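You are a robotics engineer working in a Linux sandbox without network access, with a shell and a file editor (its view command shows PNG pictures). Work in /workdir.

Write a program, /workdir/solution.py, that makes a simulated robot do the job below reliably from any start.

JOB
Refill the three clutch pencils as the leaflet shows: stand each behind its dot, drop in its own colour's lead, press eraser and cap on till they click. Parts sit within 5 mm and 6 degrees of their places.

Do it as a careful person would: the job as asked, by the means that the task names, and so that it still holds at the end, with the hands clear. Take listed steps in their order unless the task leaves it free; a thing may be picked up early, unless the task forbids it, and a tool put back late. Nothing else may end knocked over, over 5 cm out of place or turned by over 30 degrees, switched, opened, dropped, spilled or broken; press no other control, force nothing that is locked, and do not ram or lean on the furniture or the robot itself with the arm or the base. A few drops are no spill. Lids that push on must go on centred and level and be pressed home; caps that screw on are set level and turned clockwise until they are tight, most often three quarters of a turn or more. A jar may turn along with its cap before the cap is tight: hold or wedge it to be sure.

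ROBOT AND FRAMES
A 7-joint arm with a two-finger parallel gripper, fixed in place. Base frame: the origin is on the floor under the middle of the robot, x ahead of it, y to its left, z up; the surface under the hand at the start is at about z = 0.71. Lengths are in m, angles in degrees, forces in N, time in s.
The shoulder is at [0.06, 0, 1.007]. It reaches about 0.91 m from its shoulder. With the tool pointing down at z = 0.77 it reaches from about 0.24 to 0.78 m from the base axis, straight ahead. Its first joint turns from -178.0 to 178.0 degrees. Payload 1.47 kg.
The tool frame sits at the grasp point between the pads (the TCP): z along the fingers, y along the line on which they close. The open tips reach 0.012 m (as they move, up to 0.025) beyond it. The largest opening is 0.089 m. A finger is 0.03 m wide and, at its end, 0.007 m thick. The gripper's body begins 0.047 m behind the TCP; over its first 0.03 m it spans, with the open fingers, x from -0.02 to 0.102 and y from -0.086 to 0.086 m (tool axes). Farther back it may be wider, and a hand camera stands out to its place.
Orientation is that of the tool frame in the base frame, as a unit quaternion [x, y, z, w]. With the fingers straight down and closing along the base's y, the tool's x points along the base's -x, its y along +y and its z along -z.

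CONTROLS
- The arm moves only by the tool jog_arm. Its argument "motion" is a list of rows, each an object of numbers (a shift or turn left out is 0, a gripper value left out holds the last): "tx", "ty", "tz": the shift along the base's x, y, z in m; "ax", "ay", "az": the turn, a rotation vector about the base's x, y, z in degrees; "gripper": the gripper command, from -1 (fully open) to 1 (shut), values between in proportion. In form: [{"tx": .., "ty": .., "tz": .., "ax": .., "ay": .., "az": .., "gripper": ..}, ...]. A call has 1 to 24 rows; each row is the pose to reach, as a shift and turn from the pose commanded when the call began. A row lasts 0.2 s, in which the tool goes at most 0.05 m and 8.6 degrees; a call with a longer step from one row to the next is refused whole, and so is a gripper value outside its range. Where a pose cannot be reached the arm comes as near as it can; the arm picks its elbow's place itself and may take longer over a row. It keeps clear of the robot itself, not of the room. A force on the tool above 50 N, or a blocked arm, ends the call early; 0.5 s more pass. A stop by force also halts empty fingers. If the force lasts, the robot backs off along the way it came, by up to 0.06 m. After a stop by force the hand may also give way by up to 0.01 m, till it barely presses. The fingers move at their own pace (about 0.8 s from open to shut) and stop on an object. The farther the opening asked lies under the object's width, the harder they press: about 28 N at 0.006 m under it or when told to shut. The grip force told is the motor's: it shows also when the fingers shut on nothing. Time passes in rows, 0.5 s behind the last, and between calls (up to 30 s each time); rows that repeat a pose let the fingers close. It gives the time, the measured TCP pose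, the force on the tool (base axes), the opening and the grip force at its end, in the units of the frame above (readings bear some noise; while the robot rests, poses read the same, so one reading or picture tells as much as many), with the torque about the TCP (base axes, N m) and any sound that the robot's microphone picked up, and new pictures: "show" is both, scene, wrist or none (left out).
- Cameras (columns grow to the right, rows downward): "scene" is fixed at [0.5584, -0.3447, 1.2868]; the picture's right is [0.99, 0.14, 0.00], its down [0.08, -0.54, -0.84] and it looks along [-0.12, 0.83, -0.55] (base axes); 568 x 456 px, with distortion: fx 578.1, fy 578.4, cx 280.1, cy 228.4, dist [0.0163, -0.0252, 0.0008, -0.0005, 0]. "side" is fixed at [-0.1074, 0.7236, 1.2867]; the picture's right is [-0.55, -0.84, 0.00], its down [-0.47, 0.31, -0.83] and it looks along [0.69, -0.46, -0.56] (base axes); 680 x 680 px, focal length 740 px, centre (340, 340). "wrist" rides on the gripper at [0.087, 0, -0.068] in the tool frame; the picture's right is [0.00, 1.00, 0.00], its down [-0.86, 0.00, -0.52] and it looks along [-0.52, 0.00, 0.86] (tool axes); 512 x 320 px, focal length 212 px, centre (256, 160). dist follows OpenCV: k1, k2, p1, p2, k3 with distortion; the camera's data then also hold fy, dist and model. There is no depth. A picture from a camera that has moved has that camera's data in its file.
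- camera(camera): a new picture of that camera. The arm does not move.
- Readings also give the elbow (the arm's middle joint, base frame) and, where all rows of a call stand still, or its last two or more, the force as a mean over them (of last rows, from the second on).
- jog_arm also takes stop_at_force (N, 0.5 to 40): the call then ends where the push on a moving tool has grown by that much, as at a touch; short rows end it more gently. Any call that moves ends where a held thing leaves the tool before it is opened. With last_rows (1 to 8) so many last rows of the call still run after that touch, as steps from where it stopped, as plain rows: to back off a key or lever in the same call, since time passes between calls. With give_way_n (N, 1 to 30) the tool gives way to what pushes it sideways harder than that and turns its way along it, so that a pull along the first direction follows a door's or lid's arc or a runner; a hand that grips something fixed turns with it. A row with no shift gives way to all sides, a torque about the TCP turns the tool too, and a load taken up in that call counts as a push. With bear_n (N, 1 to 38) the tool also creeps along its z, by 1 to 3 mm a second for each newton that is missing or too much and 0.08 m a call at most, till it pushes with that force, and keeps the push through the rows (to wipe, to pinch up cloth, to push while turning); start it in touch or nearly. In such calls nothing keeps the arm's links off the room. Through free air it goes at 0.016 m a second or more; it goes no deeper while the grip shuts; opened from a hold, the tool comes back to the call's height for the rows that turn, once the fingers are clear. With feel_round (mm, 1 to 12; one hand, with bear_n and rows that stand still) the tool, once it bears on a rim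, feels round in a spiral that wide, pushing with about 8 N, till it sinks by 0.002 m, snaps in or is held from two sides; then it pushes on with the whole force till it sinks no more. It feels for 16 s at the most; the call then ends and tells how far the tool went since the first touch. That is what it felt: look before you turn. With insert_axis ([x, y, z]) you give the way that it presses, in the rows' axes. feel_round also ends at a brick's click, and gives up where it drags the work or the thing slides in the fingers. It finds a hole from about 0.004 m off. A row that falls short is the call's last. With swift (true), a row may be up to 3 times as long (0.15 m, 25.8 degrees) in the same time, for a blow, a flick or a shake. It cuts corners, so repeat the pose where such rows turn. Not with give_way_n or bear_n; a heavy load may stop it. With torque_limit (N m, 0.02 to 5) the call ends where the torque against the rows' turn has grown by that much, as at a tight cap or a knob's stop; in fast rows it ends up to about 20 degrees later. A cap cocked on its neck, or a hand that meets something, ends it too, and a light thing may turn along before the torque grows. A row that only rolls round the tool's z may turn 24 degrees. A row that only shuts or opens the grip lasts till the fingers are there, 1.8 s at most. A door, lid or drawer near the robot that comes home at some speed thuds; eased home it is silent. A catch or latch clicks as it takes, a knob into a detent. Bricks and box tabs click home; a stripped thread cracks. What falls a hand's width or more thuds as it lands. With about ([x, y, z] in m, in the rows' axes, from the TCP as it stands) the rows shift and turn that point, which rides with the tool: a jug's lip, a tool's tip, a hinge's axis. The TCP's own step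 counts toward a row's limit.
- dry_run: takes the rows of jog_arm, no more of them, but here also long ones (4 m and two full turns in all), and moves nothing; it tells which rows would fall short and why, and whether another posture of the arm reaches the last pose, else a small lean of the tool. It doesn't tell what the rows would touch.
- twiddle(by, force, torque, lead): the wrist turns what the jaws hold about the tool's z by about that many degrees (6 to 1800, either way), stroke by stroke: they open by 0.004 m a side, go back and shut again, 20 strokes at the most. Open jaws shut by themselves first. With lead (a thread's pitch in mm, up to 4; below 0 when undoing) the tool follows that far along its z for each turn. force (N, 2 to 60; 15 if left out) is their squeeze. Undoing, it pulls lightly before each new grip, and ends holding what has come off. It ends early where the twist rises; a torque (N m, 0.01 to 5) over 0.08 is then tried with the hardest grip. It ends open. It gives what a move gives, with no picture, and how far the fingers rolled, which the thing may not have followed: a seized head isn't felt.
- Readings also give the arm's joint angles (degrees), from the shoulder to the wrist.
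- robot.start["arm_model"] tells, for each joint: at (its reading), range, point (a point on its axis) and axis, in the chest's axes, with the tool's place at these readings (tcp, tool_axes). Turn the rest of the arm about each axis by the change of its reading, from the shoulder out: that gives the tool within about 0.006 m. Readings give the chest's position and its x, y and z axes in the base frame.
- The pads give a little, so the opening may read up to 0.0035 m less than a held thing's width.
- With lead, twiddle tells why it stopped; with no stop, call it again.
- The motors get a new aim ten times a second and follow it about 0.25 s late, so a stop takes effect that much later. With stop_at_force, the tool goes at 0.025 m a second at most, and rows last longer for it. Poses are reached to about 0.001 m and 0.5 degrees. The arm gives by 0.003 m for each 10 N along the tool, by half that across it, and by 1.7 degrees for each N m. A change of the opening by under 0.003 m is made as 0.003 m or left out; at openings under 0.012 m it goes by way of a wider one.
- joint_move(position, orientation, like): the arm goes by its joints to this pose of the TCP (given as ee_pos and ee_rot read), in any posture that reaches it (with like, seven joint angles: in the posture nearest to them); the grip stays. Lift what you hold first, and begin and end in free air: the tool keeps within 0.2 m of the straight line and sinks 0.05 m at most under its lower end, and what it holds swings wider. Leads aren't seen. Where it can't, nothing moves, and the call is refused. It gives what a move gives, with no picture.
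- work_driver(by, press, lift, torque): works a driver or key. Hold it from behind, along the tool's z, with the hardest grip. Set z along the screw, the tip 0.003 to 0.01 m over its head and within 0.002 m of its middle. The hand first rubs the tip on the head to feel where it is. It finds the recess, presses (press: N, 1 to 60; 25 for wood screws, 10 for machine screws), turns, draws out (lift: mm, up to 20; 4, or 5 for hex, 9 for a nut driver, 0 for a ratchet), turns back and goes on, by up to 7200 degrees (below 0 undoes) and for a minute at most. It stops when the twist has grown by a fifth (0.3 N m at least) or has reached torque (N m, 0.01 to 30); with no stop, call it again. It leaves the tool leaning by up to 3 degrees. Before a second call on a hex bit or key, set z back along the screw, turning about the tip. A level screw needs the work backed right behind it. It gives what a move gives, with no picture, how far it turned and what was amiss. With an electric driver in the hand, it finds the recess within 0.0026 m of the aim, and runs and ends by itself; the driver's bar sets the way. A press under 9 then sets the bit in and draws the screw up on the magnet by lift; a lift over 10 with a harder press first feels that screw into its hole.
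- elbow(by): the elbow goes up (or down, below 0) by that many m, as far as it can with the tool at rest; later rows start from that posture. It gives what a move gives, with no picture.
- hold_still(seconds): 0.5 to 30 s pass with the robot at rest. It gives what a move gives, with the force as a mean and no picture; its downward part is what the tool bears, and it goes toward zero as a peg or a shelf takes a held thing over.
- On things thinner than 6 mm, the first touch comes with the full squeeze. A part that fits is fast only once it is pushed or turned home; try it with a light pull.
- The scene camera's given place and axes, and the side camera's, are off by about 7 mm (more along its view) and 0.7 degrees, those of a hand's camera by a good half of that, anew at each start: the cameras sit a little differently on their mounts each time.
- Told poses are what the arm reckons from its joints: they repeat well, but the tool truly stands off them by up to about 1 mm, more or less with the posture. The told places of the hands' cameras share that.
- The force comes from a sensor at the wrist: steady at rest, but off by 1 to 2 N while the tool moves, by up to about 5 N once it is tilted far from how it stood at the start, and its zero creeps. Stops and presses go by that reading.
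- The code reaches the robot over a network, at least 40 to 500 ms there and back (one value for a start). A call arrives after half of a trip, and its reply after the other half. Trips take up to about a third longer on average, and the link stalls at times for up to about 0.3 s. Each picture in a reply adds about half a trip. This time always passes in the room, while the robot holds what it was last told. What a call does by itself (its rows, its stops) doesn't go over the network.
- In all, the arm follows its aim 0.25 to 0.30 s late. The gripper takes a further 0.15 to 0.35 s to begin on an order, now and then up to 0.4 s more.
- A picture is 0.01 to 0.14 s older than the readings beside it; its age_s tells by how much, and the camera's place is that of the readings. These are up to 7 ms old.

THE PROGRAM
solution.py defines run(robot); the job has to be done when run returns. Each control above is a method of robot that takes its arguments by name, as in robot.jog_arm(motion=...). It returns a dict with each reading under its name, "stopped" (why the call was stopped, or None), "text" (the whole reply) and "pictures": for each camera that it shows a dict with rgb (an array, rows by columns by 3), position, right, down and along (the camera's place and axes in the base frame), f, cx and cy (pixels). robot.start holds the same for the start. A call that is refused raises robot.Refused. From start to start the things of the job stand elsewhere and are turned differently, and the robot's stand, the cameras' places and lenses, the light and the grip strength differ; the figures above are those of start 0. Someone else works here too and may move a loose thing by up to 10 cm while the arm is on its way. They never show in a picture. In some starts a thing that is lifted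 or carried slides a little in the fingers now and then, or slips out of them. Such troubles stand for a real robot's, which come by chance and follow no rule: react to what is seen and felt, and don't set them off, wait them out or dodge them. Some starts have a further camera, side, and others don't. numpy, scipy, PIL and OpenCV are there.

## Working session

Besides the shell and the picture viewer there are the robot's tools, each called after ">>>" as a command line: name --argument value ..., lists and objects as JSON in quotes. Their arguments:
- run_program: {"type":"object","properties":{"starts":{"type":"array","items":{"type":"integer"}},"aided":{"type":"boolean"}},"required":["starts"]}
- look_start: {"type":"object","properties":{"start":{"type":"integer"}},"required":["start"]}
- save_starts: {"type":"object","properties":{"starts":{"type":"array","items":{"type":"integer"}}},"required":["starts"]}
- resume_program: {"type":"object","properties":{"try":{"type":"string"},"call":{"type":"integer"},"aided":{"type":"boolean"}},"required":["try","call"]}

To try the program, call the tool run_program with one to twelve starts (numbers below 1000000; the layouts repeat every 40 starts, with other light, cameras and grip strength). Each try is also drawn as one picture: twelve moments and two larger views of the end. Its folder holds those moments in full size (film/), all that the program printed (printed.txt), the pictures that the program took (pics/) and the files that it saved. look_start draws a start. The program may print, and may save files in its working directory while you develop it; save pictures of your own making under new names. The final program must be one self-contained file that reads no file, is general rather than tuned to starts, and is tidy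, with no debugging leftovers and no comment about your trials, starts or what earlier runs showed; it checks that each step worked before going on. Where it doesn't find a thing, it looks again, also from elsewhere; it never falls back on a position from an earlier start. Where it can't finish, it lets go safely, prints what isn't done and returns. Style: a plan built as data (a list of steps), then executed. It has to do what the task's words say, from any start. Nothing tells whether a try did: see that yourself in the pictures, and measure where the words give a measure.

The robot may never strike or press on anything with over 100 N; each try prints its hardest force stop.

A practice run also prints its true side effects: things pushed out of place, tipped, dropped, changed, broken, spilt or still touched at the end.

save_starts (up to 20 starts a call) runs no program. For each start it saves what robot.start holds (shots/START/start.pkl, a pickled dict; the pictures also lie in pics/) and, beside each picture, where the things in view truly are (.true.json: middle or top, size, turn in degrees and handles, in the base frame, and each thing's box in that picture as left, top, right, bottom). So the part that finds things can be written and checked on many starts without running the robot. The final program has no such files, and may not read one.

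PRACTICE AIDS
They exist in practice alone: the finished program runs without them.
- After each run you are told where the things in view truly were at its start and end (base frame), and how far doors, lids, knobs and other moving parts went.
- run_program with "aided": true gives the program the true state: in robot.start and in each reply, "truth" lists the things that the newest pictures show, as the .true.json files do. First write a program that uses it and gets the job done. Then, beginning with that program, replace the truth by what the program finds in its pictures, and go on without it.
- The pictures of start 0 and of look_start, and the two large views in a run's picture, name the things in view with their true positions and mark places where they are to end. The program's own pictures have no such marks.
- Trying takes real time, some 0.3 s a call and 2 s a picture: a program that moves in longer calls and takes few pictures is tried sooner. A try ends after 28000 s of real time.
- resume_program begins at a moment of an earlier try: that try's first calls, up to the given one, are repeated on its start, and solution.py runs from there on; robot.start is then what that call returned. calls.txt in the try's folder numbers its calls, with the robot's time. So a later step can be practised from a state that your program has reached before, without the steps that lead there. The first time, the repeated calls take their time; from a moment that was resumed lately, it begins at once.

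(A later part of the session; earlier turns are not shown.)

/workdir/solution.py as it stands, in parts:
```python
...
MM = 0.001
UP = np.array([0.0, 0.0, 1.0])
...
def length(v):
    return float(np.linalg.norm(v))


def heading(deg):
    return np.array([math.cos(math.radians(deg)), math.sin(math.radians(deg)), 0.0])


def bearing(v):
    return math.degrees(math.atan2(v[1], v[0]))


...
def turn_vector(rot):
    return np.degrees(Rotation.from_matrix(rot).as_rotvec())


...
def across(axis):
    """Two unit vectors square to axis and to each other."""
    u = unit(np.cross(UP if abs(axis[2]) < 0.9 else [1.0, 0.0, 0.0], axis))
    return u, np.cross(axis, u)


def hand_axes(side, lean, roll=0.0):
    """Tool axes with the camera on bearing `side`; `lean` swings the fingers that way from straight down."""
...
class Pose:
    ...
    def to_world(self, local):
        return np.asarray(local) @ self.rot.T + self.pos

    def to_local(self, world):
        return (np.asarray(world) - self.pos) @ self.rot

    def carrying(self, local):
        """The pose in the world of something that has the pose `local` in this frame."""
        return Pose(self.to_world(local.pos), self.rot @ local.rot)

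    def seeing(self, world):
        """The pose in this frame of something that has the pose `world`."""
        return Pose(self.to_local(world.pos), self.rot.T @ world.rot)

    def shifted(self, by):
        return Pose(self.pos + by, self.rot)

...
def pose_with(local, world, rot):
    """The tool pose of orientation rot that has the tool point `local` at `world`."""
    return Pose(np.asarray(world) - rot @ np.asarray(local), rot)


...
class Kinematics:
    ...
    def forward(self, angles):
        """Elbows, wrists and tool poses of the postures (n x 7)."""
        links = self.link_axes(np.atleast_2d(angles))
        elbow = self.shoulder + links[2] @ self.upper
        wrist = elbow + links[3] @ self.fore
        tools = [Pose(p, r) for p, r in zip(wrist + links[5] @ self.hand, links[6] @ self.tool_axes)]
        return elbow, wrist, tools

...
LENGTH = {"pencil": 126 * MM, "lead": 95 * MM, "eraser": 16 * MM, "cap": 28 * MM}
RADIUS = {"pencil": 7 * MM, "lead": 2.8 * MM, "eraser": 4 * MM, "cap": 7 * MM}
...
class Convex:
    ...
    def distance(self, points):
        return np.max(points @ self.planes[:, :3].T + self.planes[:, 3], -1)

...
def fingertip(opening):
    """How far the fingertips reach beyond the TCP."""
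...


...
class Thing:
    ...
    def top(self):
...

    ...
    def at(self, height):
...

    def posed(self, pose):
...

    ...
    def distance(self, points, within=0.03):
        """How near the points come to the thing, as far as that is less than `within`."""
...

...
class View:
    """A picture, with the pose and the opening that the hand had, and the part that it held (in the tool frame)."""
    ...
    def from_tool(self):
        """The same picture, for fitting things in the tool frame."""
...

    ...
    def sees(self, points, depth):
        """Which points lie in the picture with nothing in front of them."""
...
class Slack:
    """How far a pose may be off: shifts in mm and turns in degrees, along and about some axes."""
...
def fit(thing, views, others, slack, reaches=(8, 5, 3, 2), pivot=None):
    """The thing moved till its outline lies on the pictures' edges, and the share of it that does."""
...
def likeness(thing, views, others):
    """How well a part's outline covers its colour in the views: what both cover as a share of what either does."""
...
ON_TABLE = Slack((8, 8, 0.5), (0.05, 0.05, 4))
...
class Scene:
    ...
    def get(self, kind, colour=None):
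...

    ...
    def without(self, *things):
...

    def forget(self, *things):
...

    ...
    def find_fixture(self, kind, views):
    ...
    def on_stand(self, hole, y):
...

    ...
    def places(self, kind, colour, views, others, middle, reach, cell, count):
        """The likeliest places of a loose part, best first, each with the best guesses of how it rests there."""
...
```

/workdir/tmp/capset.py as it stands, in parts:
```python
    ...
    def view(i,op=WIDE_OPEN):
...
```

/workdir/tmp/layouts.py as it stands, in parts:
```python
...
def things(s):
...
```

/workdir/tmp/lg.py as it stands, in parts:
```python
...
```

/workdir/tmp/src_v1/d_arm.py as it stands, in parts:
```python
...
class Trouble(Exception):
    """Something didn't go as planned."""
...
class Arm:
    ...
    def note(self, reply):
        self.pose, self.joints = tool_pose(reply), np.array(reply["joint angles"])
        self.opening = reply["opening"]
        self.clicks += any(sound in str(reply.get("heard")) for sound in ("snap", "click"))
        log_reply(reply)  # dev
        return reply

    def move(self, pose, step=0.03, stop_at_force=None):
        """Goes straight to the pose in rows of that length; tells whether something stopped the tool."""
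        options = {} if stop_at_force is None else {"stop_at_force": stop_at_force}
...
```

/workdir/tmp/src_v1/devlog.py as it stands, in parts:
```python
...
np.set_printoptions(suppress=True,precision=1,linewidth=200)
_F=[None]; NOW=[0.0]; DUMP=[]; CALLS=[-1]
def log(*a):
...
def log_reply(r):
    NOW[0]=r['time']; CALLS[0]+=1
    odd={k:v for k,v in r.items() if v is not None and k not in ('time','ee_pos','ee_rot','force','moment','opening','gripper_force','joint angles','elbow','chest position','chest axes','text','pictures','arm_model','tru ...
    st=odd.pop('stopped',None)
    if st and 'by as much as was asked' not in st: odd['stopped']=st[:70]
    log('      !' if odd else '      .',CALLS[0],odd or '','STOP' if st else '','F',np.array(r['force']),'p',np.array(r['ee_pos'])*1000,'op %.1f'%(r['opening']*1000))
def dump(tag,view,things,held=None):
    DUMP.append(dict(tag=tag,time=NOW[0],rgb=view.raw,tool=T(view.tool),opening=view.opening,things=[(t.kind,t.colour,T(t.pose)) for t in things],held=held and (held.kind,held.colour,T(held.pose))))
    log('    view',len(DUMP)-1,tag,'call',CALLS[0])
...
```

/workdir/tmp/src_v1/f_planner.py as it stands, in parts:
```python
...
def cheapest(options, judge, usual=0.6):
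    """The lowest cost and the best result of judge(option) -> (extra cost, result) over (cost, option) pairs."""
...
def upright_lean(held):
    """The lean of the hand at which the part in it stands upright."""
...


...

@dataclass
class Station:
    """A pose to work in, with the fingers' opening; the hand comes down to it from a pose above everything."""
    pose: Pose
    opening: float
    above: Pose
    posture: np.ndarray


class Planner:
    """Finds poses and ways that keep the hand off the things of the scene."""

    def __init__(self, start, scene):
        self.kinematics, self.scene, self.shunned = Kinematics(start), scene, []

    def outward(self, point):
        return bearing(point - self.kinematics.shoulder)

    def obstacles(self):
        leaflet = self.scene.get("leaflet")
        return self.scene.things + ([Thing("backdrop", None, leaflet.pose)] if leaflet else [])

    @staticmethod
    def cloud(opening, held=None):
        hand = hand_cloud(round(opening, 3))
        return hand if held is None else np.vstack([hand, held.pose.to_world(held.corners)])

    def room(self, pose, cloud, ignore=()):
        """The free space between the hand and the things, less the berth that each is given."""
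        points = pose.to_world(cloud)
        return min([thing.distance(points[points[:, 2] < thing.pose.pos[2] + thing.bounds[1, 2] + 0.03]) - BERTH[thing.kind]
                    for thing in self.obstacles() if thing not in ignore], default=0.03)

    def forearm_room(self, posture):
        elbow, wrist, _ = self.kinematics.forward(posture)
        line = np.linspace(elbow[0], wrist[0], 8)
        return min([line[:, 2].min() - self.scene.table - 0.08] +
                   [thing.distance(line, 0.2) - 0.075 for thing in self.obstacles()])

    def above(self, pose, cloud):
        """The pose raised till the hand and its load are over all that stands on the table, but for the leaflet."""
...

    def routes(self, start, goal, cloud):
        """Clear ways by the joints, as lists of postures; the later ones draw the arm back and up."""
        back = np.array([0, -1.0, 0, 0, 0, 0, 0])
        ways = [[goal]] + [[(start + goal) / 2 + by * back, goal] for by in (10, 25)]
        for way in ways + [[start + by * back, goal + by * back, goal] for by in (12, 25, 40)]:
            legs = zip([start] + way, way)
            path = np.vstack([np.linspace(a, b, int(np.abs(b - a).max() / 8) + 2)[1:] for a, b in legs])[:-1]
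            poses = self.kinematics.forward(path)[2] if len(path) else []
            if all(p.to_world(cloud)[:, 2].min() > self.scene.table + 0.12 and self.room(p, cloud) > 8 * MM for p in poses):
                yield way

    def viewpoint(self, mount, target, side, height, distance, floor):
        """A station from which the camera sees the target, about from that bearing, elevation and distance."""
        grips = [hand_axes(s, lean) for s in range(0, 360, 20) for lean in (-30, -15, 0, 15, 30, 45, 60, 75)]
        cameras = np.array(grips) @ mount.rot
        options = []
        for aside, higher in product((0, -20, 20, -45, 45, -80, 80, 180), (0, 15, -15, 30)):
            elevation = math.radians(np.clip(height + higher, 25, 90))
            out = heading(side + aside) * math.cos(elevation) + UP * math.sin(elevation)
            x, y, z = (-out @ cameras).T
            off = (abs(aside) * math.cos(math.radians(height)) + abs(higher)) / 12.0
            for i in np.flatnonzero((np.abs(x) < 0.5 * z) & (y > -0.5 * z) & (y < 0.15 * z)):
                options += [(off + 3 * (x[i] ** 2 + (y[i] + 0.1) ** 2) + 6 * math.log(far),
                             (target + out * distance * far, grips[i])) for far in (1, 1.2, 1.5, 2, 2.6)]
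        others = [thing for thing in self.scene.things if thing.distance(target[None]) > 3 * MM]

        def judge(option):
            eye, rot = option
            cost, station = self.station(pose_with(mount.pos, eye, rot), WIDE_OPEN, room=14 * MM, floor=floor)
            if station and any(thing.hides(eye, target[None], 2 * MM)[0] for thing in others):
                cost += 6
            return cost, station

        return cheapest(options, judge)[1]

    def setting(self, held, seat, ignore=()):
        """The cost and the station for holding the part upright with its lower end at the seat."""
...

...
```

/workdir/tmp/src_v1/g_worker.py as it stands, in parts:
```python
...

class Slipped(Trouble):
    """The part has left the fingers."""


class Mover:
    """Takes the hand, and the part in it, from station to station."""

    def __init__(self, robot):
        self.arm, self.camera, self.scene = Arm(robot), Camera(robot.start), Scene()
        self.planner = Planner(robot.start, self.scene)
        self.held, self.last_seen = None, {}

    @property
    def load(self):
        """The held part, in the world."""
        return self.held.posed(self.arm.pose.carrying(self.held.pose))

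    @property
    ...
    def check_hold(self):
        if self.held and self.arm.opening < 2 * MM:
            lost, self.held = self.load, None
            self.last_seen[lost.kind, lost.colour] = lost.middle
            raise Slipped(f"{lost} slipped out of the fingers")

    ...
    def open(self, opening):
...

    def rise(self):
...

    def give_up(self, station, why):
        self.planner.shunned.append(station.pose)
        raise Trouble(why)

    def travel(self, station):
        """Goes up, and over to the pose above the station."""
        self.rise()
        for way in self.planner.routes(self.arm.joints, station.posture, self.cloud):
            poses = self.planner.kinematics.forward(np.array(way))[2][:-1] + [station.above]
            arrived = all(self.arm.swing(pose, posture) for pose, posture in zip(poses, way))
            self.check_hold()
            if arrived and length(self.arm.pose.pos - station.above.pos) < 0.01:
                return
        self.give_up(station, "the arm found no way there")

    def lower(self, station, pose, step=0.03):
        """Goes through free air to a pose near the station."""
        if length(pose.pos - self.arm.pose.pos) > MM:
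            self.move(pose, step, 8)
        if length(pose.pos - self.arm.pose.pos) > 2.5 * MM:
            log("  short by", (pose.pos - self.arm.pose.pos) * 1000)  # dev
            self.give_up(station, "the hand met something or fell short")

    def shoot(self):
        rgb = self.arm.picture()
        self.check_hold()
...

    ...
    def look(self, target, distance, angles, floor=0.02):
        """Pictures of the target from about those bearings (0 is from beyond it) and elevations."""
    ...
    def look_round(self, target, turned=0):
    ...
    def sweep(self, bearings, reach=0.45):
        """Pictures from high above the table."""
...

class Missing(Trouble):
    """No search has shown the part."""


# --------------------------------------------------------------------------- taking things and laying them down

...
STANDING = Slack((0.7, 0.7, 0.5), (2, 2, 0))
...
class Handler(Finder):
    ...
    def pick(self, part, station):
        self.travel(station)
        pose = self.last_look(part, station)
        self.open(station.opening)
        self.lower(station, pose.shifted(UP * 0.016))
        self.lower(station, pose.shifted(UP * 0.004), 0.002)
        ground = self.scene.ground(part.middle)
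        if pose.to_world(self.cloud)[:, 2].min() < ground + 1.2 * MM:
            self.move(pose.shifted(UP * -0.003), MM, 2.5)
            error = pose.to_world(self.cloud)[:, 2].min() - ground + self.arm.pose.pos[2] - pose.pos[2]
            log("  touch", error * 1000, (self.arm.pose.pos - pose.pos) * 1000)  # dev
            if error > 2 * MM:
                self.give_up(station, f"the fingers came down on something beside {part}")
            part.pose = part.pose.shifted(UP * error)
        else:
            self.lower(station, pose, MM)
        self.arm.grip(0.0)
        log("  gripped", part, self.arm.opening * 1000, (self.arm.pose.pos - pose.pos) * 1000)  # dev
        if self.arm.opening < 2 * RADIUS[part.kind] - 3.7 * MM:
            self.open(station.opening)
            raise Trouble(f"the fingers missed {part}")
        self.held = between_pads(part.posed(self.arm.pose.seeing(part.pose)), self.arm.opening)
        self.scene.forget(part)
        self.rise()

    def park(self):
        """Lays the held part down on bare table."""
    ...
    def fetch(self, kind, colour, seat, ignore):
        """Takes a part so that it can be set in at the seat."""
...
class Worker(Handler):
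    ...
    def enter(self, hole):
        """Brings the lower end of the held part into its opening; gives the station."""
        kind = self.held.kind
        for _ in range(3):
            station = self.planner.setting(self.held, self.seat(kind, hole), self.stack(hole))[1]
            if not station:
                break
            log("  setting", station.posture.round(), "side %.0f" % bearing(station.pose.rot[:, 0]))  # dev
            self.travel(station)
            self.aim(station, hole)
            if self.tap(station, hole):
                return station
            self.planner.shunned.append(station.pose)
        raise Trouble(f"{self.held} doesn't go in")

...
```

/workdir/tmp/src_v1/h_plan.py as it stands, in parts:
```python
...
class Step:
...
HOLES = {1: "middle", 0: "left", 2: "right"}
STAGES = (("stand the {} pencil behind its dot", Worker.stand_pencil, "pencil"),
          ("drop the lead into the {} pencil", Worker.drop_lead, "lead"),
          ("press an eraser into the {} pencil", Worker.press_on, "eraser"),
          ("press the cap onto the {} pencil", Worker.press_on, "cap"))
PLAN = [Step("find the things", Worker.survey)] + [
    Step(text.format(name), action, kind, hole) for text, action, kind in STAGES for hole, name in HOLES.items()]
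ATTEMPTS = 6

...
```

```bash
cd /workdir && python3 - <<'E'
import re
def sub(f,a,b):
    s=open('src/'+f).read(); assert s.count(a)==1,(f,a,s.count(a)); open('src/'+f,'w').write(s.replace(a,b))
def between(f,a,b,new):
    s=open('src/'+f).read(); i=s.index(a); j=s.index(b,i) if b else len(s); open('src/'+f,'w').write(s[:i]+new+s[j:])
sub('d_arm.py','''        log_reply(reply)  # dev
        return reply
''','''        log_reply(reply)  # dev
        if "left the tool" in str(reply.get("stopped")):
            self.note(self.robot.hold_still(seconds=1.0))
        return reply
''')
between('f_planner.py','    def routes(self','    def viewpoint','''    def route(self, start, goal, cloud):
        """A clear way by the joints, as a list of postures: straight, or else with the arm drawn back and up."""
        back = np.array([0, -1.0, 0, 0, 0, 0, 0])
        ways = [[goal]] + [[(start + goal) / 2 + by * back, goal] for by in (10, 25)]
        for way in ways + [[start + by * back, goal + by * back, goal] for by in (12, 25, 40)]:
            legs = zip([start] + way, way)
            path = np.vstack([np.linspace(a, b, int(np.abs(b - a).max() / 8) + 2)[1:] for a, b in legs])[:-1]
            poses = self.kinematics.forward(path)[2] if len(path) else []
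            if all(p.to_world(cloud)[:, 2].min() > self.scene.table + 0.12 and self.room(p, cloud) > 8 * MM for p in poses):
                return way
        return []

''')
G='g_worker.py'
between(G,'class Slipped','class Mover','''class Slipped(Trouble):
    """The part has left the fingers."""

    def __init__(self, part):
        super().__init__(f"{part} slipped out of the fingers")
        self.part = part


class Blocked(Trouble):
    """The hand didn't get to a station."""


class Missing(Trouble):
    """No search has shown the part."""


''')
between(G,'''class Missing(Trouble):
    """No search has shown the part."""


# ------''','# --------------------------------------------------------------------------- taking','')
sub(G,'raise Slipped(f"{lost} slipped out of the fingers")','raise Slipped(lost)')
between(G,'    def give_up','    def lower','''    def give_up(self, station, why):
        self.planner.shunned.append(station.pose)
        raise Blocked(why)

    def swing(self, pose, posture):
        """One leg of a route; in short pieces where the robot finds no way for the whole of it."""
        if not self.arm.swing(pose, posture):
            postures = np.linspace(self.arm.joints, posture, 6)[1:]
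            for piece, like in zip(self.planner.kinematics.forward(postures)[2][:-1] + [pose], postures):
                if not self.arm.swing(piece, like):
                    self.move(piece)
                self.check_hold()
        self.check_hold()

    def travel(self, station):
        """Goes up, and over to the pose above the station."""
        self.rise()
        way = self.planner.route(self.arm.joints, station.posture, self.cloud)
        for posture in way:
            self.swing(station.above if posture is way[-1] else self.planner.kinematics.forward(posture)[2][0], posture)
        miss = self.arm.pose.seeing(station.above)
        if length(miss.pos) > 0.01 or length(turn_vector(miss.rot)) > 5:
            self.give_up(station, "the arm found no way there")

''')
sub(G,'''            self.move(pose.shifted(UP * -0.003), MM, 2.5)
            error = pose.to_world(self.cloud)[:, 2].min() - ground + self.arm.pose.pos[2] - pose.pos[2]
            log("  touch", error * 1000, (self.arm.pose.pos - pose.pos) * 1000)  # dev
''','''            touched = self.move(pose.shifted(UP * -0.003), MM, 2.5)
            error = touched * (pose.to_world(self.cloud)[:, 2].min() - ground + self.arm.pose.pos[2] - pose.pos[2])
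            log("  touch", touched, error * 1000, (self.arm.pose.pos - pose.pos) * 1000)  # dev
''')
between(G,'@dataclass\nclass Joint',None,'''@dataclass
class Joint:
    """How a part goes in: from what depth on it has entered, how deep it is taken, and how far off it still enters."""
    entered: float
    depth: float
    play: float


JOINTS = {"pencil": Joint(15 * MM, 44 * MM, 4 * MM), "lead": Joint(10 * MM, 38 * MM, 2 * MM),
          "eraser": Joint(3.5 * MM, 6 * MM, 1.2 * MM), "cap": Joint(6 * MM, 24 * MM, 1.5 * MM)}
# Where to try for the opening, in steps of the play: toward the camera, which sees depth worst, and across.
TRIES = ((0, 0), (1, 0), (-1, 0), (0, 1), (0, -1), (2, 0), (-2, 0), (1.3, 1.3), (-1.3, -1.3), (1.3, -1.3), (-1.3, 1.3))
PRESSES = (5, 10, 17, 25, 33, 40)


class Fitter(Handler):
    """Brings parts into their places."""

    def __init__(self, robot):
        super().__init__(robot)
        self.pencils, self.target, self.stand_in_doubt = {}, None, False

    def mouth(self, kind, hole):
        """The middle of the opening that a part of the kind goes into; for a cap, of the eraser's top."""
        if kind == "pencil":
            return self.scene.on_stand(hole, 4)
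        return self.pencils[hole].top + UP * (kind == "cap") * (LENGTH["eraser"] - JOINTS["eraser"].depth)

    def seat(self, kind, hole):
        return self.mouth(kind, hole) - UP * JOINTS[kind].depth

    def stack(self, hole):
        """The parts that are already in or on the pencil's place."""
        return [thing for thing in self.scene.fitted if length((thing.middle - self.scene.on_stand(hole, 4))[:2]) < 0.02]

    def find_stand_again(self):
        """Sets the pose of the stand, and of all that is in it, by new pictures."""
        old = self.scene.get("stand")
        if not self.scene.find_fixture("stand", self.sweep(self.SWEEPS[0]) + self.look_round(old.pose.pos)):
            raise Trouble("the stand isn't to be seen")
        stand = self.scene.get("stand")
        stand.pose = fit(stand, self.look_round(stand.pose.pos, 45), [], ON_TABLE, (4, 3, 2))[0].pose
        log("  stand moved", (stand.pose.pos - old.pose.pos) * 1000)  # dev
        for thing in self.scene.fitted:
            thing.pose = stand.pose.carrying(old.pose.seeing(thing.pose))
        self.stand_in_doubt = False

    def hovers(self, station, mouth):
        """A pose over the opening, and two beside that from which the camera sees the opening past the hand."""
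        _, aside, ahead = station.pose.rot.T
        points, blank = mouth - np.outer((0, 0.02, 0.04), UP), np.zeros(self.camera.rays.shape)
        for back, height in product((0, 0.03, 0.06), (0.012, 0.02, 0.03, 0.045, 0.07)):
            over = station.pose.shifted(UP * (JOINTS[self.held.kind].depth + height))
            sides = [over.shifted(way * 0.022 * aside - back * ahead) for way in (1, -1)]
            views = [View(self.camera, blank, side, self.arm.opening, self.held) for side in sides]
            if (all(view.sees(points, view.depth([])).all() for view in views)
                    and all(self.planner.room(pose, self.cloud) > 2 * MM for pose in sides + [over])):
                log("  hover", back * 1000, height * 1000)  # dev
                return over, sides
        self.give_up(station, "the camera has no view of the opening")

    def settle_hold(self, views):
        """Sets the pose of the held part, which may have slid between the pads, by the views."""
        held = Thing(self.held.kind, self.held.colour or "any", self.held.pose)
        pads = held.at(((0, 0, 0.02) - held.pose.pos) @ held.axis)
        frame = np.column_stack([np.cross((0, 1, 0), held.axis), (0, 1, 0), held.axis])
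        near, share = fit(held, [view.from_tool() for view in views], [], Slack((0.7, 0.4, 2), (0.4, 2.5, 0), frame), pivot=pads)
        log("  in hand", share, "tip", (near.pose.pos - held.pose.pos) @ frame * 1000, "lean", upright_lean(near) - upright_lean(held))  # dev
        if share > 0.3:
            self.held = self.held.posed(near.pose)

    def aim(self, station, hole):
        """Sets the pose of the held part and the target under it, by pictures from either side."""
        mouth, views = self.mouth(self.held.kind, hole), []
        over, sides = self.hovers(station, mouth)
        for side in sides:
            self.lower(station, side)
            views.append(self.shoot())
        self.settle_hold(views)
        base = self.scene.get("stand") if self.held.kind == "pencil" else self.pencils[hole]
        near, share = fit(base, views, self.scene.without(base), STANDING, pivot=base.at(0.022))
        shift = near.pose.to_world(base.pose.to_local(mouth)) - mouth
        log("  base", share, "moved", shift * 1000, "off hole", (mouth + shift - self.scene.on_stand(hole, 4)) * 1000)  # dev
        if share < 0.2 or length(shift) > 6 * MM:
            self.stand_in_doubt = True
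            raise Trouble(f"{base} isn't where it was")
        self.target = mouth + shift * (share > 0.45)
        self.lower(station, over)

    def depth(self):
        """How far the lower end of the held part is under the target."""
        return self.target[2] - self.load.pose.pos[2]

    def at_depth(self, depth):
        return self.arm.pose.shifted(UP * (self.depth() - depth))

    def tap(self, station):
        """Feels for the opening with the lower end of the held part; tells whether that has gone in."""
        joint, side = JOINTS[self.held.kind], bearing(np.cross(station.pose.rot[:, 1], -UP))
        rot, clear, clicks = hand_axes(side, upright_lean(self.held)), 3 * MM + joint.play, self.arm.clicks
        for toward, aside in TRIES:
            spot = self.target + joint.play * (toward * heading(side) + aside * heading(side + 90))
            pose = pose_with(self.held.pose.pos, spot, rot)
            self.move(pose.shifted(UP * clear), 0.004, 4)
            self.move(pose.shifted(UP * -(joint.entered + 2 * MM)), MM, 2.5)
            log("  tap", toward, aside, "depth", self.depth() * 1000, "off", (self.load.pose.pos - spot)[:2] * 1000)  # dev
            if self.depth() > joint.entered or self.arm.clicks > clicks:
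                return True
            clear = max(clear, 3 * MM - self.depth())
            self.move(self.at_depth(-clear), 0.004)
        return False

    def enter(self, hole):
        """Brings the lower end of the held part into its opening; gives the station."""
        rounds = 0
        for _ in range(5):
            station = self.planner.setting(self.held, self.seat(self.held.kind, hole), self.stack(hole))[1]
            if not station or rounds == 2:
                break
            log("  setting", station.posture.round(), "side %.0f" % bearing(np.cross(station.pose.rot[:, 1], -UP)))  # dev
            try:
                self.travel(station)
                self.aim(station, hole)
            except Blocked:
                log("  blocked:", sys.exc_info()[1])  # dev
                continue
            if self.tap(station):
                return station
            self.planner.shunned.append(station.pose)
            rounds += 1
        self.stand_in_doubt = True
        raise Trouble(f"{self.held} doesn't go in")

    def put_in(self, kind, colour, hole, finish):
        """Fetches a part, enters it, finishes the stroke and lets go; a part that slips out in its opening is left there."""
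        if self.stand_in_doubt:
            self.find_stand_again()
        self.fetch(kind, colour, self.seat(kind, hole), self.stack(hole))
        try:
            self.enter(hole)
            finish()
            part = self.load
            log("  released at depth", self.depth() * 1000)  # dev
        except Slipped as slip:
            part, off = slip.part, slip.part.pose.pos - self.mouth(kind, hole)
            if off[2] > -MM or length(off[:2]) > 3 * MM + JOINTS[kind].play:
                raise
        self.open(2 * RADIUS[kind] + 12 * MM)
        return part

    def press(self, home, clicks):
        """Pushes ever harder toward the pose till there has been a further click, or nothing is under the hand."""
        for force in PRESSES:
            if self.arm.clicks > clicks or not self.move(home.shifted(UP * -(5 + 0.4 * force) * MM), MM, force):
                break
            log("  press", force, (self.arm.pose.pos - home.pos) * 1000)  # dev

    def push_from_above(self, top, clicks):
        """Presses on the point with the shut fingertips."""
        poses = [(0.0, pose_with((0, 0, fingertip(0)), top, hand_axes(side, 0))) for side in range(0, 360, 15)]
        stack = [thing for thing in self.scene.things if thing.distance(top[None]) < 0.015]
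        station = cheapest(poses, lambda pose: self.planner.station(pose, 0.0, None, stack))[1]
        if not station:
            raise Trouble("the fingers have no room to press")
        self.travel(station)
        self.open(0.0)
        self.move(station.pose.shifted(UP * 0.025), 0.01, 3)
        self.press(station.pose, clicks)

    def seen_in_place(self, part, views):
        """The part as the views show it about where it should stand, or None."""
        others = self.scene.without(part)
        near, share = fit(part, views, others, STANDING, pivot=part.at(0.022))
        log("  in place?", part, share, likeness(near, views, others), (near.top - part.top) * 1000)  # dev
        return near if 0.3 * share + 0.7 * likeness(near, views, others) > 0.4 else None


class Worker(Fitter):
    """Does the steps of the plan."""

    def add(self, part):
        self.scene.things.append(part)
        self.scene.fitted.append(part)

    def look_at_top(self, part):
        views = self.look(part.top, 0.17, ((130, 40), (-130, 40)))
        if not views:
            raise Trouble(f"the camera has no view of {part}")
        return views

    def stand_pencil(self, kind, hole):
        def finish():
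            self.move(self.at_depth(JOINTS[kind].depth - 4 * MM), 0.003, 5)
            self.move(self.arm.pose.shifted(UP * -0.008), MM, 3)

        pencil = Thing(kind, self.scene.dots[hole], Pose(self.seat(kind, hole), np.eye(3)))
        if pencil.colour not in self.let_go:
            self.put_in(kind, pencil.colour, hole, finish)
            pencil.pose.pos = self.seat(kind, hole)
        self.let_go.add(pencil.colour)
        self.pencils[hole] = self.seen_in_place(pencil, self.look_at_top(pencil))
        if not self.pencils[hole]:
            self.let_go.remove(pencil.colour)
            raise Trouble(f"{pencil} doesn't stand in its hole")
        self.add(self.pencils[hole])

    def drop_lead(self, kind, hole):
        lead = self.put_in(kind, self.scene.dots[hole], hole, lambda: self.move(self.at_depth(JOINTS[kind].depth), 0.002, 3))
        self.move(self.arm.pose.shifted(UP * 0.02), 0.01)
        left = likeness(lead, [self.shoot()], self.scene.things)
        log("  lead left", left)  # dev
        if left > 0.5:
            raise Trouble(f"{lead} sticks out of its pencil")

    def press_on(self, kind, hole):
        colour, clicks = self.scene.dots[hole] if kind == "cap" else None, self.arm.clicks
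        self.put_in(kind, colour, hole, lambda: self.press(self.at_depth(JOINTS[kind].depth), clicks))
        part = Thing(kind, colour, Pose(self.seat(kind, hole), np.eye(3)))
        if self.arm.clicks == clicks:
            self.push_from_above(part.top, clicks)
        if self.arm.clicks == clicks:
            raise Trouble(f"{part} doesn't click")
        self.add(part)

    def look_over(self):
        caps = [thing for thing in self.scene.fitted if thing.kind == "cap"]
        views = [view for cap in caps[:1] for view in self.look_at_top(cap)]
        for cap in caps:
            if not self.seen_in_place(cap, views) and not self.seen_in_place(cap, self.look_at_top(cap)):
                raise Trouble(f"{cap} isn't to be seen on its pencil")

    def tidy_up(self):
        """Lays down what the hand holds, if need be right under it, and takes the hand clear."""
        for _ in range(4):
            try:
                if self.held:
                    self.park()
            except Trouble:
                log("  tidy:", sys.exc_info()[1])  # dev
                continue
        if self.held:
            self.arm.move(self.arm.pose.shifted(UP * -0.3), 0.005, 3)
            self.last_seen[self.held.kind, self.held.colour] = self.load.middle
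            self.open(self.arm.opening + 0.01)
        self.rise()
''')
sub(G,'''        pencil = Thing(kind, self.scene.dots[hole], Pose(self.seat(kind, hole), np.eye(3)))
        if pencil.colour not in self.let_go:
            self.put_in(kind, pencil.colour, hole, finish)
            pencil.pose.pos = self.seat(kind, hole)
        self.let_go.add(pencil.colour)
        self.pencils[hole] = self.seen_in_place(pencil, self.look_at_top(pencil))
        if not self.pencils[hole]:
            self.let_go.remove(pencil.colour)
''','''        self.put_in(kind, self.scene.dots[hole], hole, finish)
        pencil = Thing(kind, self.scene.dots[hole], Pose(self.seat(kind, hole), np.eye(3)))
        self.scene.things.append(pencil)
        views = self.look_at_top(pencil)
        self.scene.forget(pencil)
        self.pencils[hole] = self.seen_in_place(pencil, views)
        if not self.pencils[hole]:
''')
sub(G,'''        views = self.look(part.top, 0.17, ((130, 40), (-130, 40)))
        if not views:
            raise Trouble(f"the camera has no view of {part}")
        return views
''','''        return self.look(part.top, 0.17, ((130, 40), (-130, 40))) or self.look_round(part.top)
''')
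sub(G,'''        others = self.scene.without(part)
        near, share = fit(part, views, others, STANDING, pivot=part.at(0.022))
''','''        if not views:
            return None
        others = self.scene.without(part)
        near, share = fit(part, views, others, STANDING, pivot=part.at(0.022))
''')
sub(G,'''            if self.tap(station):
                return station
''','''            if self.tap(station):
                return
''')
sub(G,'''into its opening; gives the station."""''','''into its opening."""''')
sub('h_plan.py','''PLAN = [Step("find the things", Worker.survey)] + [
    Step(text.format(name), action, kind, hole) for text, action, kind in STAGES for hole, name in HOLES.items()]
''','''PLAN = [Step("find the things", Worker.survey),
        *(Step(text.format(name), action, kind, hole) for text, action, kind in STAGES for hole, name in HOLES.items()),
        Step("look the pencils over", Worker.look_over)]
''')
sub('devlog.py',"NOW[0]=r['time']; CALLS[0]+=1","NOW[0]=r['time']; CALLS[0]+=1; TRUTH[0]=r.get('truth')")
sub('devlog.py',"CALLS=[-1]","CALLS=[-1]; TRUTH=[None]")
sub('devlog.py',"dict(tag=tag,","dict(tag=tag,truth=TRUTH[0],")
sub('devlog.py',"'mean force',","'mean force','stops so far',")
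E
grep -n "class Missing" src/g_worker.py; python3 build.py dev; python3 -m pyflakes solution.py 2>&1 | grep -v "may be undefined\|import \*" | head
```

```text
18:class Missing(Trouble):
1829 lines
python3.13: No module named pyflakes
```

>>> run_program --starts '[82,84,85,86]' --aided true

```text
start 82: the program ran to its end; ended at 1860 s after 851 calls; force stops 0; side effects: none; picture: runs/020_start82/film.png
truly, at the start (base frame, m): pencil stand middle [0.523, 0.452, 0.738], turned 16.0 degrees; clutch pencil middle [0.32, 0.542, 0.738], turned 117.0 degrees; colour lead middle [0.731, 0.268, 0.769], turned -45.0 degrees; clutch pencil middle [0.362, 0.564, 0.738], turned 117.0 degrees; colour lead middle [0.667, 0.332, 0.769], turned -45.0 degrees; clutch pencil middle [0.277, 0.52, 0.738], turned 117.0 degrees; colour lead middle [0.699, 0.3, 0.769], turned -45.0 degrees; eraser plug middle [0.644, 0.362, 0.714], turned -82.0 degrees; push cap middle [0.682, 0.198, 0.728], turned -133.0 degrees; eraser plug middle [0.489, 0.276, 0.714], turned 15.0 degrees; push cap middle [0.628, 0.229, 0.735], turned -45.0 degrees; eraser plug middle [0.736, 0.221, 0.714], turned -46.0 degrees; push cap middle [0.596, 0.26, 0.735], turned -45.0 degrees
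truly, at the end (base frame, m): pencil stand middle [0.523, 0.452, 0.738], turned 16.0 degrees; clutch pencil middle [0.473, 0.444, 0.785], turned 156.0 degrees; colour lead middle [0.473, 0.443, 0.781], turned -113.0 degrees; clutch pencil middle [0.52, 0.459, 0.785], turned 135.0 degrees; colour lead middle [0.52, 0.458, 0.781], turned -45.0 degrees; clutch pencil middle [0.569, 0.471, 0.785], turned -79.0 degrees; colour lead middle [0.569, 0.473, 0.782], turned -48.0 degrees; eraser plug middle [0.521, 0.458, 0.85], turned 119.0 degrees; push cap middle [0.474, 0.443, 0.848], turned 151.0 degrees; eraser plug middle [0.474, 0.443, 0.85], turned -174.0 degrees; push cap middle [0.494, 0.5, 0.717], turned 95.0 degrees; eraser plug middle [0.569, 0.472, 0.85], turned -69.0 degrees; push cap middle [0.569, 0.472, 0.849], turned -45.0 degrees; refill rack middle [0.663, 0.264, 0.735], turned -45.0 degrees; pencil leaflet middle [0.672, 0.61, 0.843], turned -47.0 degrees; pencil rest middle [0.318, 0.545, 0.723], turned -63.0 degrees
truly, parts that move: top grey drawer slides from 0 (shut) to 400 (open) mm: 0 at the start, 0 to 0 on the way, 0 at the end; remote volume down button slides from 0 (shut) to 2 (open) mm: -0 at the start, -0 to -0 on the way, -0 at the end
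stand the middle pencil behind its dot: the blue pencil doesn't go in
press the cap onto the middle pencil: the blue cap slipped out of the fingers
press the cap onto the middle pencil: the blue cap isn't where it was
press the cap onto the middle pencil: the blue cap isn't where it was
press the cap onto the middle pencil: the blue cap isn't where it was
press the cap onto the middle pencil: the blue cap isn't where it was
press the cap onto the middle pencil: the blue cap isn't where it was
press the cap onto the left pencil: the pink cap doesn't go in
Not done: press the cap onto the middle pencil

start 84: the program ran to its end; ended at 1233 s after 577 calls; force stops 0; side effects: none; picture: runs/020_start84/film.png
truly, at the start (base frame, m): pencil stand middle [0.376, 0.282, 0.738], turned 167.0 degrees; clutch pencil middle [0.164, 0.478, 0.738], turned 161.0 degrees; colour lead middle [0.619, 0.159, 0.769], turned -45.0 degrees; clutch pencil middle [0.18, 0.523, 0.738], turned 161.0 degrees; colour lead middle [0.555, 0.223, 0.769], turned -45.0 degrees; clutch pencil middle [0.149, 0.433, 0.738], turned 161.0 degrees; colour lead middle [0.587, 0.191, 0.769], turned -45.0 degrees; eraser plug middle [0.681, 0.161, 0.714], turned -37.0 degrees; push cap middle [0.548, 0.089, 0.735], turned -45.0 degrees; eraser plug middle [0.551, 0.156, 0.723], turned -45.0 degrees; push cap middle [0.516, 0.12, 0.735], turned -45.0 degrees; eraser plug middle [0.613, 0.215, 0.714], turned -140.0 degrees; push cap middle [0.47, 0.147, 0.728], turned 152.0 degrees; pencil rest middle [0.162, 0.479, 0.723], turned -19.0 degrees; eraser middle [0.226, 0.622, 0.716], turned -30.0 degrees; remote volume down button middle [0.147, 0.764, 0.729], slid to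 -0.0 (shut 0.0, open 0.002)
truly, at the end (base frame, m): pencil stand middle [0.376, 0.282, 0.738], turned 167.0 degrees; clutch pencil middle [0.424, 0.265, 0.785], turned 3.0 degrees; colour lead middle [0.422, 0.265, 0.782], turned -10.0 degrees; clutch pencil middle [0.375, 0.276, 0.785], turned -3.0 degrees; colour lead middle [0.374, 0.276, 0.781], turned 73.0 degrees; clutch pencil middle [0.326, 0.289, 0.785], turned 74.0 degrees; colour lead middle [0.326, 0.288, 0.782], turned 44.0 degrees; eraser plug middle [0.423, 0.265, 0.85], turned 15.0 degrees; push cap middle [0.423, 0.265, 0.849], turned -31.0 degrees; eraser plug middle [0.374, 0.276, 0.85], turned 43.0 degrees; push cap middle [0.374, 0.276, 0.848], turned -45.0 degrees; push cap middle [0.326, 0.287, 0.849], turned 60.0 degrees; refill rack middle [0.551, 0.156, 0.735], turned -45.0 degrees; pencil leaflet middle [0.558, 0.482, 0.843], turned -38.0 degrees; pencil rest middle [0.162, 0.479, 0.723], turned -19.0 degrees; top grey drawer middle [0.34, 0.397, 0.549], slid to 0.0 (shut 0.0, open 0.4)
truly, parts that move: remote volume down button slides from 0 (shut) to 2 (open) mm: -0 at the start, -0 to -0 on the way, -0 at the end; top grey drawer slides from 0 (shut) to 400 (open) mm: 0 at the start, 0 to 0 on the way, 0 at the end
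press the cap onto the right pencil: the green cap doesn't go in
All three pencils are refilled.

start 85: the program ran to its end; ended at 1251 s after 619 calls; force stops 0; side effects: none; picture: runs/020_start85/film.png
truly, at the start (base frame, m): pencil stand middle [0.49, 0.387, 0.738], turned 72.0 degrees; clutch pencil middle [0.262, 0.577, 0.738], turned 149.0 degrees; colour lead middle [0.725, 0.265, 0.769], turned -45.0 degrees; clutch pencil middle [0.287, 0.618, 0.738], turned 149.0 degrees; colour lead middle [0.661, 0.329, 0.769], turned -45.0 degrees; clutch pencil middle [0.237, 0.536, 0.738], turned 149.0 degrees; colour lead middle [0.693, 0.297, 0.769], turned -45.0 degrees; eraser plug middle [0.626, 0.294, 0.723], turned -45.0 degrees; push cap middle [0.654, 0.195, 0.735], turned -45.0 degrees; eraser plug middle [0.607, 0.362, 0.714], turned -126.0 degrees; push cap middle [0.622, 0.227, 0.735], turned -45.0 degrees; push cap middle [0.59, 0.258, 0.735], turned -45.0 degrees; pencil rest middle [0.259, 0.578, 0.723], turned -31.0 degrees
truly, at the end (base frame, m): pencil stand middle [0.49, 0.387, 0.738], turned 72.0 degrees; clutch pencil middle [0.469, 0.341, 0.785], turned -59.0 degrees; colour lead middle [0.468, 0.342, 0.781], turned -117.0 degrees; clutch pencil middle [0.484, 0.389, 0.785], turned 134.0 degrees; colour lead middle [0.485, 0.389, 0.781], turned -46.0 degrees; clutch pencil middle [0.499, 0.437, 0.785], turned 134.0 degrees; colour lead middle [0.499, 0.437, 0.782], turned -62.0 degrees; eraser plug middle [0.485, 0.389, 0.85], turned 33.0 degrees; push cap middle [0.469, 0.342, 0.848], turned -45.0 degrees; eraser plug middle [0.499, 0.437, 0.85], turned -71.0 degrees; push cap middle [0.485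, 0.389, 0.848], turned -45.0 degrees; push cap middle [0.499, 0.437, 0.849], turned -45.0 degrees; refill rack middle [0.657, 0.262, 0.735], turned -45.0 degrees; pencil leaflet middle [0.627, 0.617, 0.843], turned -56.0 degrees; pencil rest middle [0.259, 0.578, 0.723], turned -31.0 degrees; top grey drawer middle [0.446, 0.503, 0.549], slid to 0.0 (shut 0.0, open 0.4)
truly, parts that move: top grey drawer slides from 0 (shut) to 400 (open) mm: 0 at the start, 0 to 0 on the way, 0 at the end; remote volume down button slides from 0 (shut) to 2 (open) mm: -0 at the start, -0 to -0 on the way, -0 at the end; remote volume up button slides from 0 (shut) to 2 (open) mm: -0 at the start, -0 to -0 on the way, -0 at the end
stand the middle pencil behind its dot: the blue pencil doesn't go in
stand the middle pencil behind its dot: the blue pencil isn't where it was
press an eraser into the left pencil: the eraser slipped out of the fingers
All three pencils are refilled.

start 86: the program ran to its end; ended at 1183 s after 502 calls; force stops 0; side effects: none; picture: runs/020_start86/film.png
truly, at the start (base frame, m): pencil stand middle [0.538, 0.361, 0.738], turned -68.0 degrees; clutch pencil middle [0.332, 0.537, 0.738], turned 134.0 degrees; colour lead middle [0.759, 0.247, 0.769], turned -45.0 degrees; clutch pencil middle [0.366, 0.57, 0.738], turned 134.0 degrees; colour lead middle [0.696, 0.311, 0.769], turned -45.0 degrees; clutch pencil middle [0.298, 0.503, 0.738], turned 134.0 degrees; colour lead middle [0.728, 0.279, 0.769], turned -45.0 degrees; eraser plug middle [0.835, 0.257, 0.714], turned 81.0 degrees; push cap middle [0.688, 0.176, 0.735], turned -45.0 degrees; eraser plug middle [0.728, 0.147, 0.714], turned 37.0 degrees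; push cap middle [0.676, 0.204, 0.728], turned -170.0 degrees; eraser plug middle [0.661, 0.139, 0.714], turned 172.0 degrees; push cap middle [0.625, 0.24, 0.735], turned -45.0 degrees; refill rack middle [0.692, 0.243, 0.735], turned -45.0 degrees
truly, at the end (base frame, m): pencil stand middle [0.538, 0.361, 0.738], turned -68.0 degrees; clutch pencil middle [0.524, 0.41, 0.785], turned 138.0 degrees; colour lead middle [0.525, 0.409, 0.781], turned -28.0 degrees; clutch pencil middle [0.543, 0.364, 0.785], turned 152.0 degrees; colour lead middle [0.544, 0.363, 0.781], turned -42.0 degrees; clutch pencil middle [0.562, 0.316, 0.785], turned -91.0 degrees; colour lead middle [0.562, 0.317, 0.781], turned -47.0 degrees; push cap middle [0.525, 0.41, 0.848], turned -45.0 degrees; push cap middle [0.544, 0.364, 0.848], turned 164.0 degrees; eraser plug middle [0.544, 0.364, 0.85], turned 134.0 degrees; push cap middle [0.562, 0.317, 0.848], turned -58.0 degrees; refill rack middle [0.692, 0.243, 0.735], turned -45.0 degrees; pencil leaflet middle [0.712, 0.545, 0.843], turned -52.0 degrees; pencil rest middle [0.33, 0.539, 0.723], turned -46.0 degrees; top grey drawer middle [0.482, 0.467, 0.549], slid to 0.0 (shut 0.0, open 0.4)
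truly, parts that move: top grey drawer slides from 0 (shut) to 400 (open) mm: 0 at the start, 0 to 0 on the way, 0 at the end; remote volume down button slides from 0 (shut) to 2 (open) mm: -0 at the start, -0 to -0 on the way, -0 at the end; remote channel button slides from 0 (shut) to 2 (open) mm: -0 at the start, -0 to -0 on the way, -0 at the end
All three pencils are refilled.
```

```bash
cd /workdir; for s in 82 85 84; do echo == $s; python3 tmp/lg.py $s | grep -E "STEP|in hand|base | tap |TROUBLE|blocked|refused|stand moved|last look 0.[0-4]|grasp.*(pencil|cap)" | cut -c1-105 | sed 's/ cpu.*//' | awk '/STEP/{if(n>0&&bad)printf "%s",buf; buf="";bad=0;n=0} {buf=buf $0 "\n"; n++} /TROUBLE|tap 1 0|blocked|refused/{bad=1} END{if(bad)printf "%s",buf}' | awk '/ tap /{printf " %s,%s:%s",$3,$4,$6; t=1; next} {if(t)print ""; t=0; print}'; done
```

```text
== 82
0 STEP find things
7 refused it found no way there; nothing moved [ 42.5 -41.5 30.7 149.7 41.7 31.5 -30.3] [-17.3 -41.4 30.6
13 refused it found no way there; nothing moved [ -4. -40.9 29.4 149.8 39.7 31.1 -28.8] [-17.3 -41.4 30.6
76 STEP stand middle pencil behind its dot
76 grasp blue pencil fitting lean 73 29.00 [ 69. 54. -3. 45. -12. 93. -50.]
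111 blocked: camera has no view of opening
119 blocked: camera has no view of opening
119 refused it found no way there; nothing moved [ 74. 43.1 -10. 79.8 -66.3 83.1 121.5] [48.9 22.7 -2.4 9
130 blocked: camera has no view of opening
138 blocked: camera has no view of opening
138 TROUBLE blue pencil doesn't go in
290 STEP stand left pencil behind its dot
290 grasp pink pencil fitting lean -61 29.00 [ 77. 56. -7. 43. -15. 103. 134.]
312 refused it found no way there; nothing moved [ 77.3 55.9 -8.5 43. -14.5 102.5 133.5] [ 67.4 32.1 1.7 
330 in hand 0.55 tip [-1.7 -0. 0.4] lean -1.63
330 base 0.89 moved [-0.2 -0.1 -0.6] off hole [-0.2 -0.1 -0.6]
 0,0:16.48
1018 STEP press cap onto middle pencil
1042 grasp blue cap fitting lean 16 28.29 [ 16. 19. 8. 104. -13. 43. 32.]
1056 last look 0.39 0.48 [ 0.3 0.1 -0. ] 0.00
1070 TROUBLE blue cap slipped out of fingers
1070 STEP press cap onto middle pencil
1110 grasp blue cap spare lean -87 33.26 [ 49. 39. 1. 71. -1. 66. 124.]
1129 last look 0.00 0.00 [0. 0. 0.] 0.00
1129 TROUBLE blue cap isn't where it was
1132 STEP press cap onto middle pencil
1175 grasp blue cap spare lean -90 33.58 [ 49. 39. 1. 71. -1. 65. 124.]
1192 last look 0.00 0.00 [0. 0. 0.] 0.00
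1192 TROUBLE blue cap isn't where it was
1196 STEP press cap onto middle pencil
1240 grasp blue cap spare lean -88 33.33 [ 49. 39. 1. 71. -1. 66. 124.]
1257 last look 0.00 0.00 [0. 0. 0.] 0.00
1257 TROUBLE blue cap isn't where it was
1260 STEP press cap onto middle pencil
1304 grasp blue cap spare lean -88 33.17 [ 49. 39. 1. 71. -1. 66. 124.]
1323 last look 0.00 0.00 [0. 0. 0.] 0.00
1323 TROUBLE blue cap isn't where it was
1326 STEP press cap onto middle pencil
1371 grasp blue cap spare lean -89 32.99 [ 49. 39. 1. 71. -1. 65. 124.]
1392 last look 0.00 0.00 [0. 0. 0.] 0.00
1392 TROUBLE blue cap isn't where it was
1396 STEP press cap onto left pencil
1420 grasp pink cap fitting lean -52 28.00 [ 32. 23. -20. 108. 59. 30. -78.]
1461 in hand 0.45 tip [1. 0.2 0.1] lean 2.71
1461 base 0.62 moved [-1.2 0.2 0.3] off hole [-0.5 0.1 91.3]
 0,0:-0.83 1,0:-0.73 -1,0:-0.67 0,1:-0.68 0,-1:-0.78 2,0:-0.80 -2,0:-0.33 1.30,1.30:-0.89 -1.30,-1.30:-0.65 1.30,-1.30:-0.89 -1.30,1.30:-0.66
1521 in hand 0.76 tip [ 0. -0.9 0.1] lean -1.62
1521 base 0.72 moved [-1.1 0.4 0.2] off hole [-0.4 0.3 91.2]
 0,0:-0.94 1,0:-0.85 -1,0:-0.64 0,1:-0.84 0,-1:-0.95 2,0:-0.93 -2,0:-0.75 1.30,1.30:-0.75 -1.30,-1.30:-0.59 1.30,-1.30:-0.95 -1.30,1.30:-0.79
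1570 TROUBLE pink cap doesn't go in
1592 STEP press cap onto left pencil
1641 stand moved [-0. -0.1 0.1]
1663 grasp pink cap fitting lean -68 28.00 [ 48. 35. -5. 77. -17. 85. 132.]
1693 refused it found no way there; nothing moved [ 49.4 35.9 -7.5 76.1 -16. 84.9 131.6] [ 73.6 34.4 -4.2
1710 in hand 0.54 tip [-0.3 -0.7 2.3] lean -9.86
1710 base 0.76 moved [-1.1 0.3 0.2] off hole [-0.4 0.1 91.1]
 0,0:5.93 1,0:6.44== 85
66 STEP stand middle pencil behind its dot
66 grasp blue pencil fitting lean -61 29.00 [ 81. 56. -1. 45. -27. 91. 114.]
94 refused it found no way there; nothing moved [ 82.1 56.2 -2.6 43.8 -25.4 91.9 113.7] [ 67. 48.5 -5.6 6
101 blocked: camera has no view of opening
103 blocked: camera has no view of opening
108 blocked: camera has no view of opening
110 blocked: camera has no view of opening
116 blocked: camera has no view of opening
116 TROUBLE blue pencil doesn't go in
116 refused it found no way there; nothing moved [112.7 11.2 -58.8 126.9 -81.3 39. -58. ] [ 1. 52.4 -0. 5
140 STEP stand middle pencil behind its dot
182 stand moved [ 0. 0.1 -0.1]
192 grasp blue pencil fitting lean -45 28.99 [ 31. 53. -40. 78. 66. 21. -40.]
206 last look 0.31 0.55 [ 2.4 -6. -0.1] -2.62
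206 TROUBLE blue pencil isn't where it was
378 STEP stand right pencil behind its dot
378 grasp green pencil fitting lean -52 29.00 [ 87. 34. -2. 82. -32. 83. 126.]
399 refused it found no way there; nothing moved [ 87.2 34.4 -1.7 81.6 -31.8 84.1 125.7] [ 63.3 42.3 1. 6
416 in hand 0.60 tip [-2.6 -0.3 1.2] lean -2.05
416 base 0.95 moved [-0.1 0.1 -0. ] off hole [-0.1 0.1 -0. ]
 0,0:14.20 1,0:17.26
645 STEP press an eraser into left pencil
700 TROUBLE eraser slipped out of fingers
== 84
0 STEP find things
6 refused it found no way there; nothing moved [ 42.6 -41.4 30.6 149.6 41.7 31.8 -30.3] [-17.3 -41.4 30.7
10 refused it found no way there; nothing moved [ -3.6 -40.7 29. 149.9 39.8 30.9 -28.8] [-17.3 -41.4 30.7
161 STEP stand left pencil behind its dot
161 grasp pink pencil fitting lean -55 29.00 [ 96. 17. -3. 107. -34. 75. 128.]
203 in hand 0.65 tip [-1.7 -0.1 0.4] lean -1.50
203 base 0.93 moved [-0.2 -0.1 -0.1] off hole [-0.2 -0.1 -0.1]
 0,0:11.86 1,0:17.28
946 STEP press cap onto right pencil
971 grasp green cap fitting lean 80 27.98 [ 35. -11. -20. 140. 5. 44. 128.]
999 blocked: camera has no view of opening
1001 blocked: camera has no view of opening
1003 blocked: camera has no view of opening
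1007 refused it found no way there; nothing moved [ 24.2 -20. 23. 147.3 1.5 82.4 0.1] [ -63.2 4.7 70.9 14
1014 blocked: camera has no view of opening
1014 TROUBLE green cap doesn't go in
1035 STEP press cap onto right pencil
1043 refused it found no way there; nothing moved [ 42.7 -40.7 29.6 150.2 41.5 31. -31.7] [-17.6 -41.1 29
1048 refused it found no way there; nothing moved [ -3.9 -40.3 28.3 150.4 40.2 30.5 -30.6] [-17.6 -41.1 2
1089 stand moved [0.1 0.1 0.2]
1163 grasp green cap fitting lean -64 28.00 [-22. 17. 24. 114. -33. 29. 46.]
1198 in hand 0.40 tip [ 2.7 -0.2 -0.4] lean 7.07
1198 base 0.74 moved [ 0.9 -0.4 -0.2] off hole [ 0.3 -0.8 91.1]
 0,0:8.16
```

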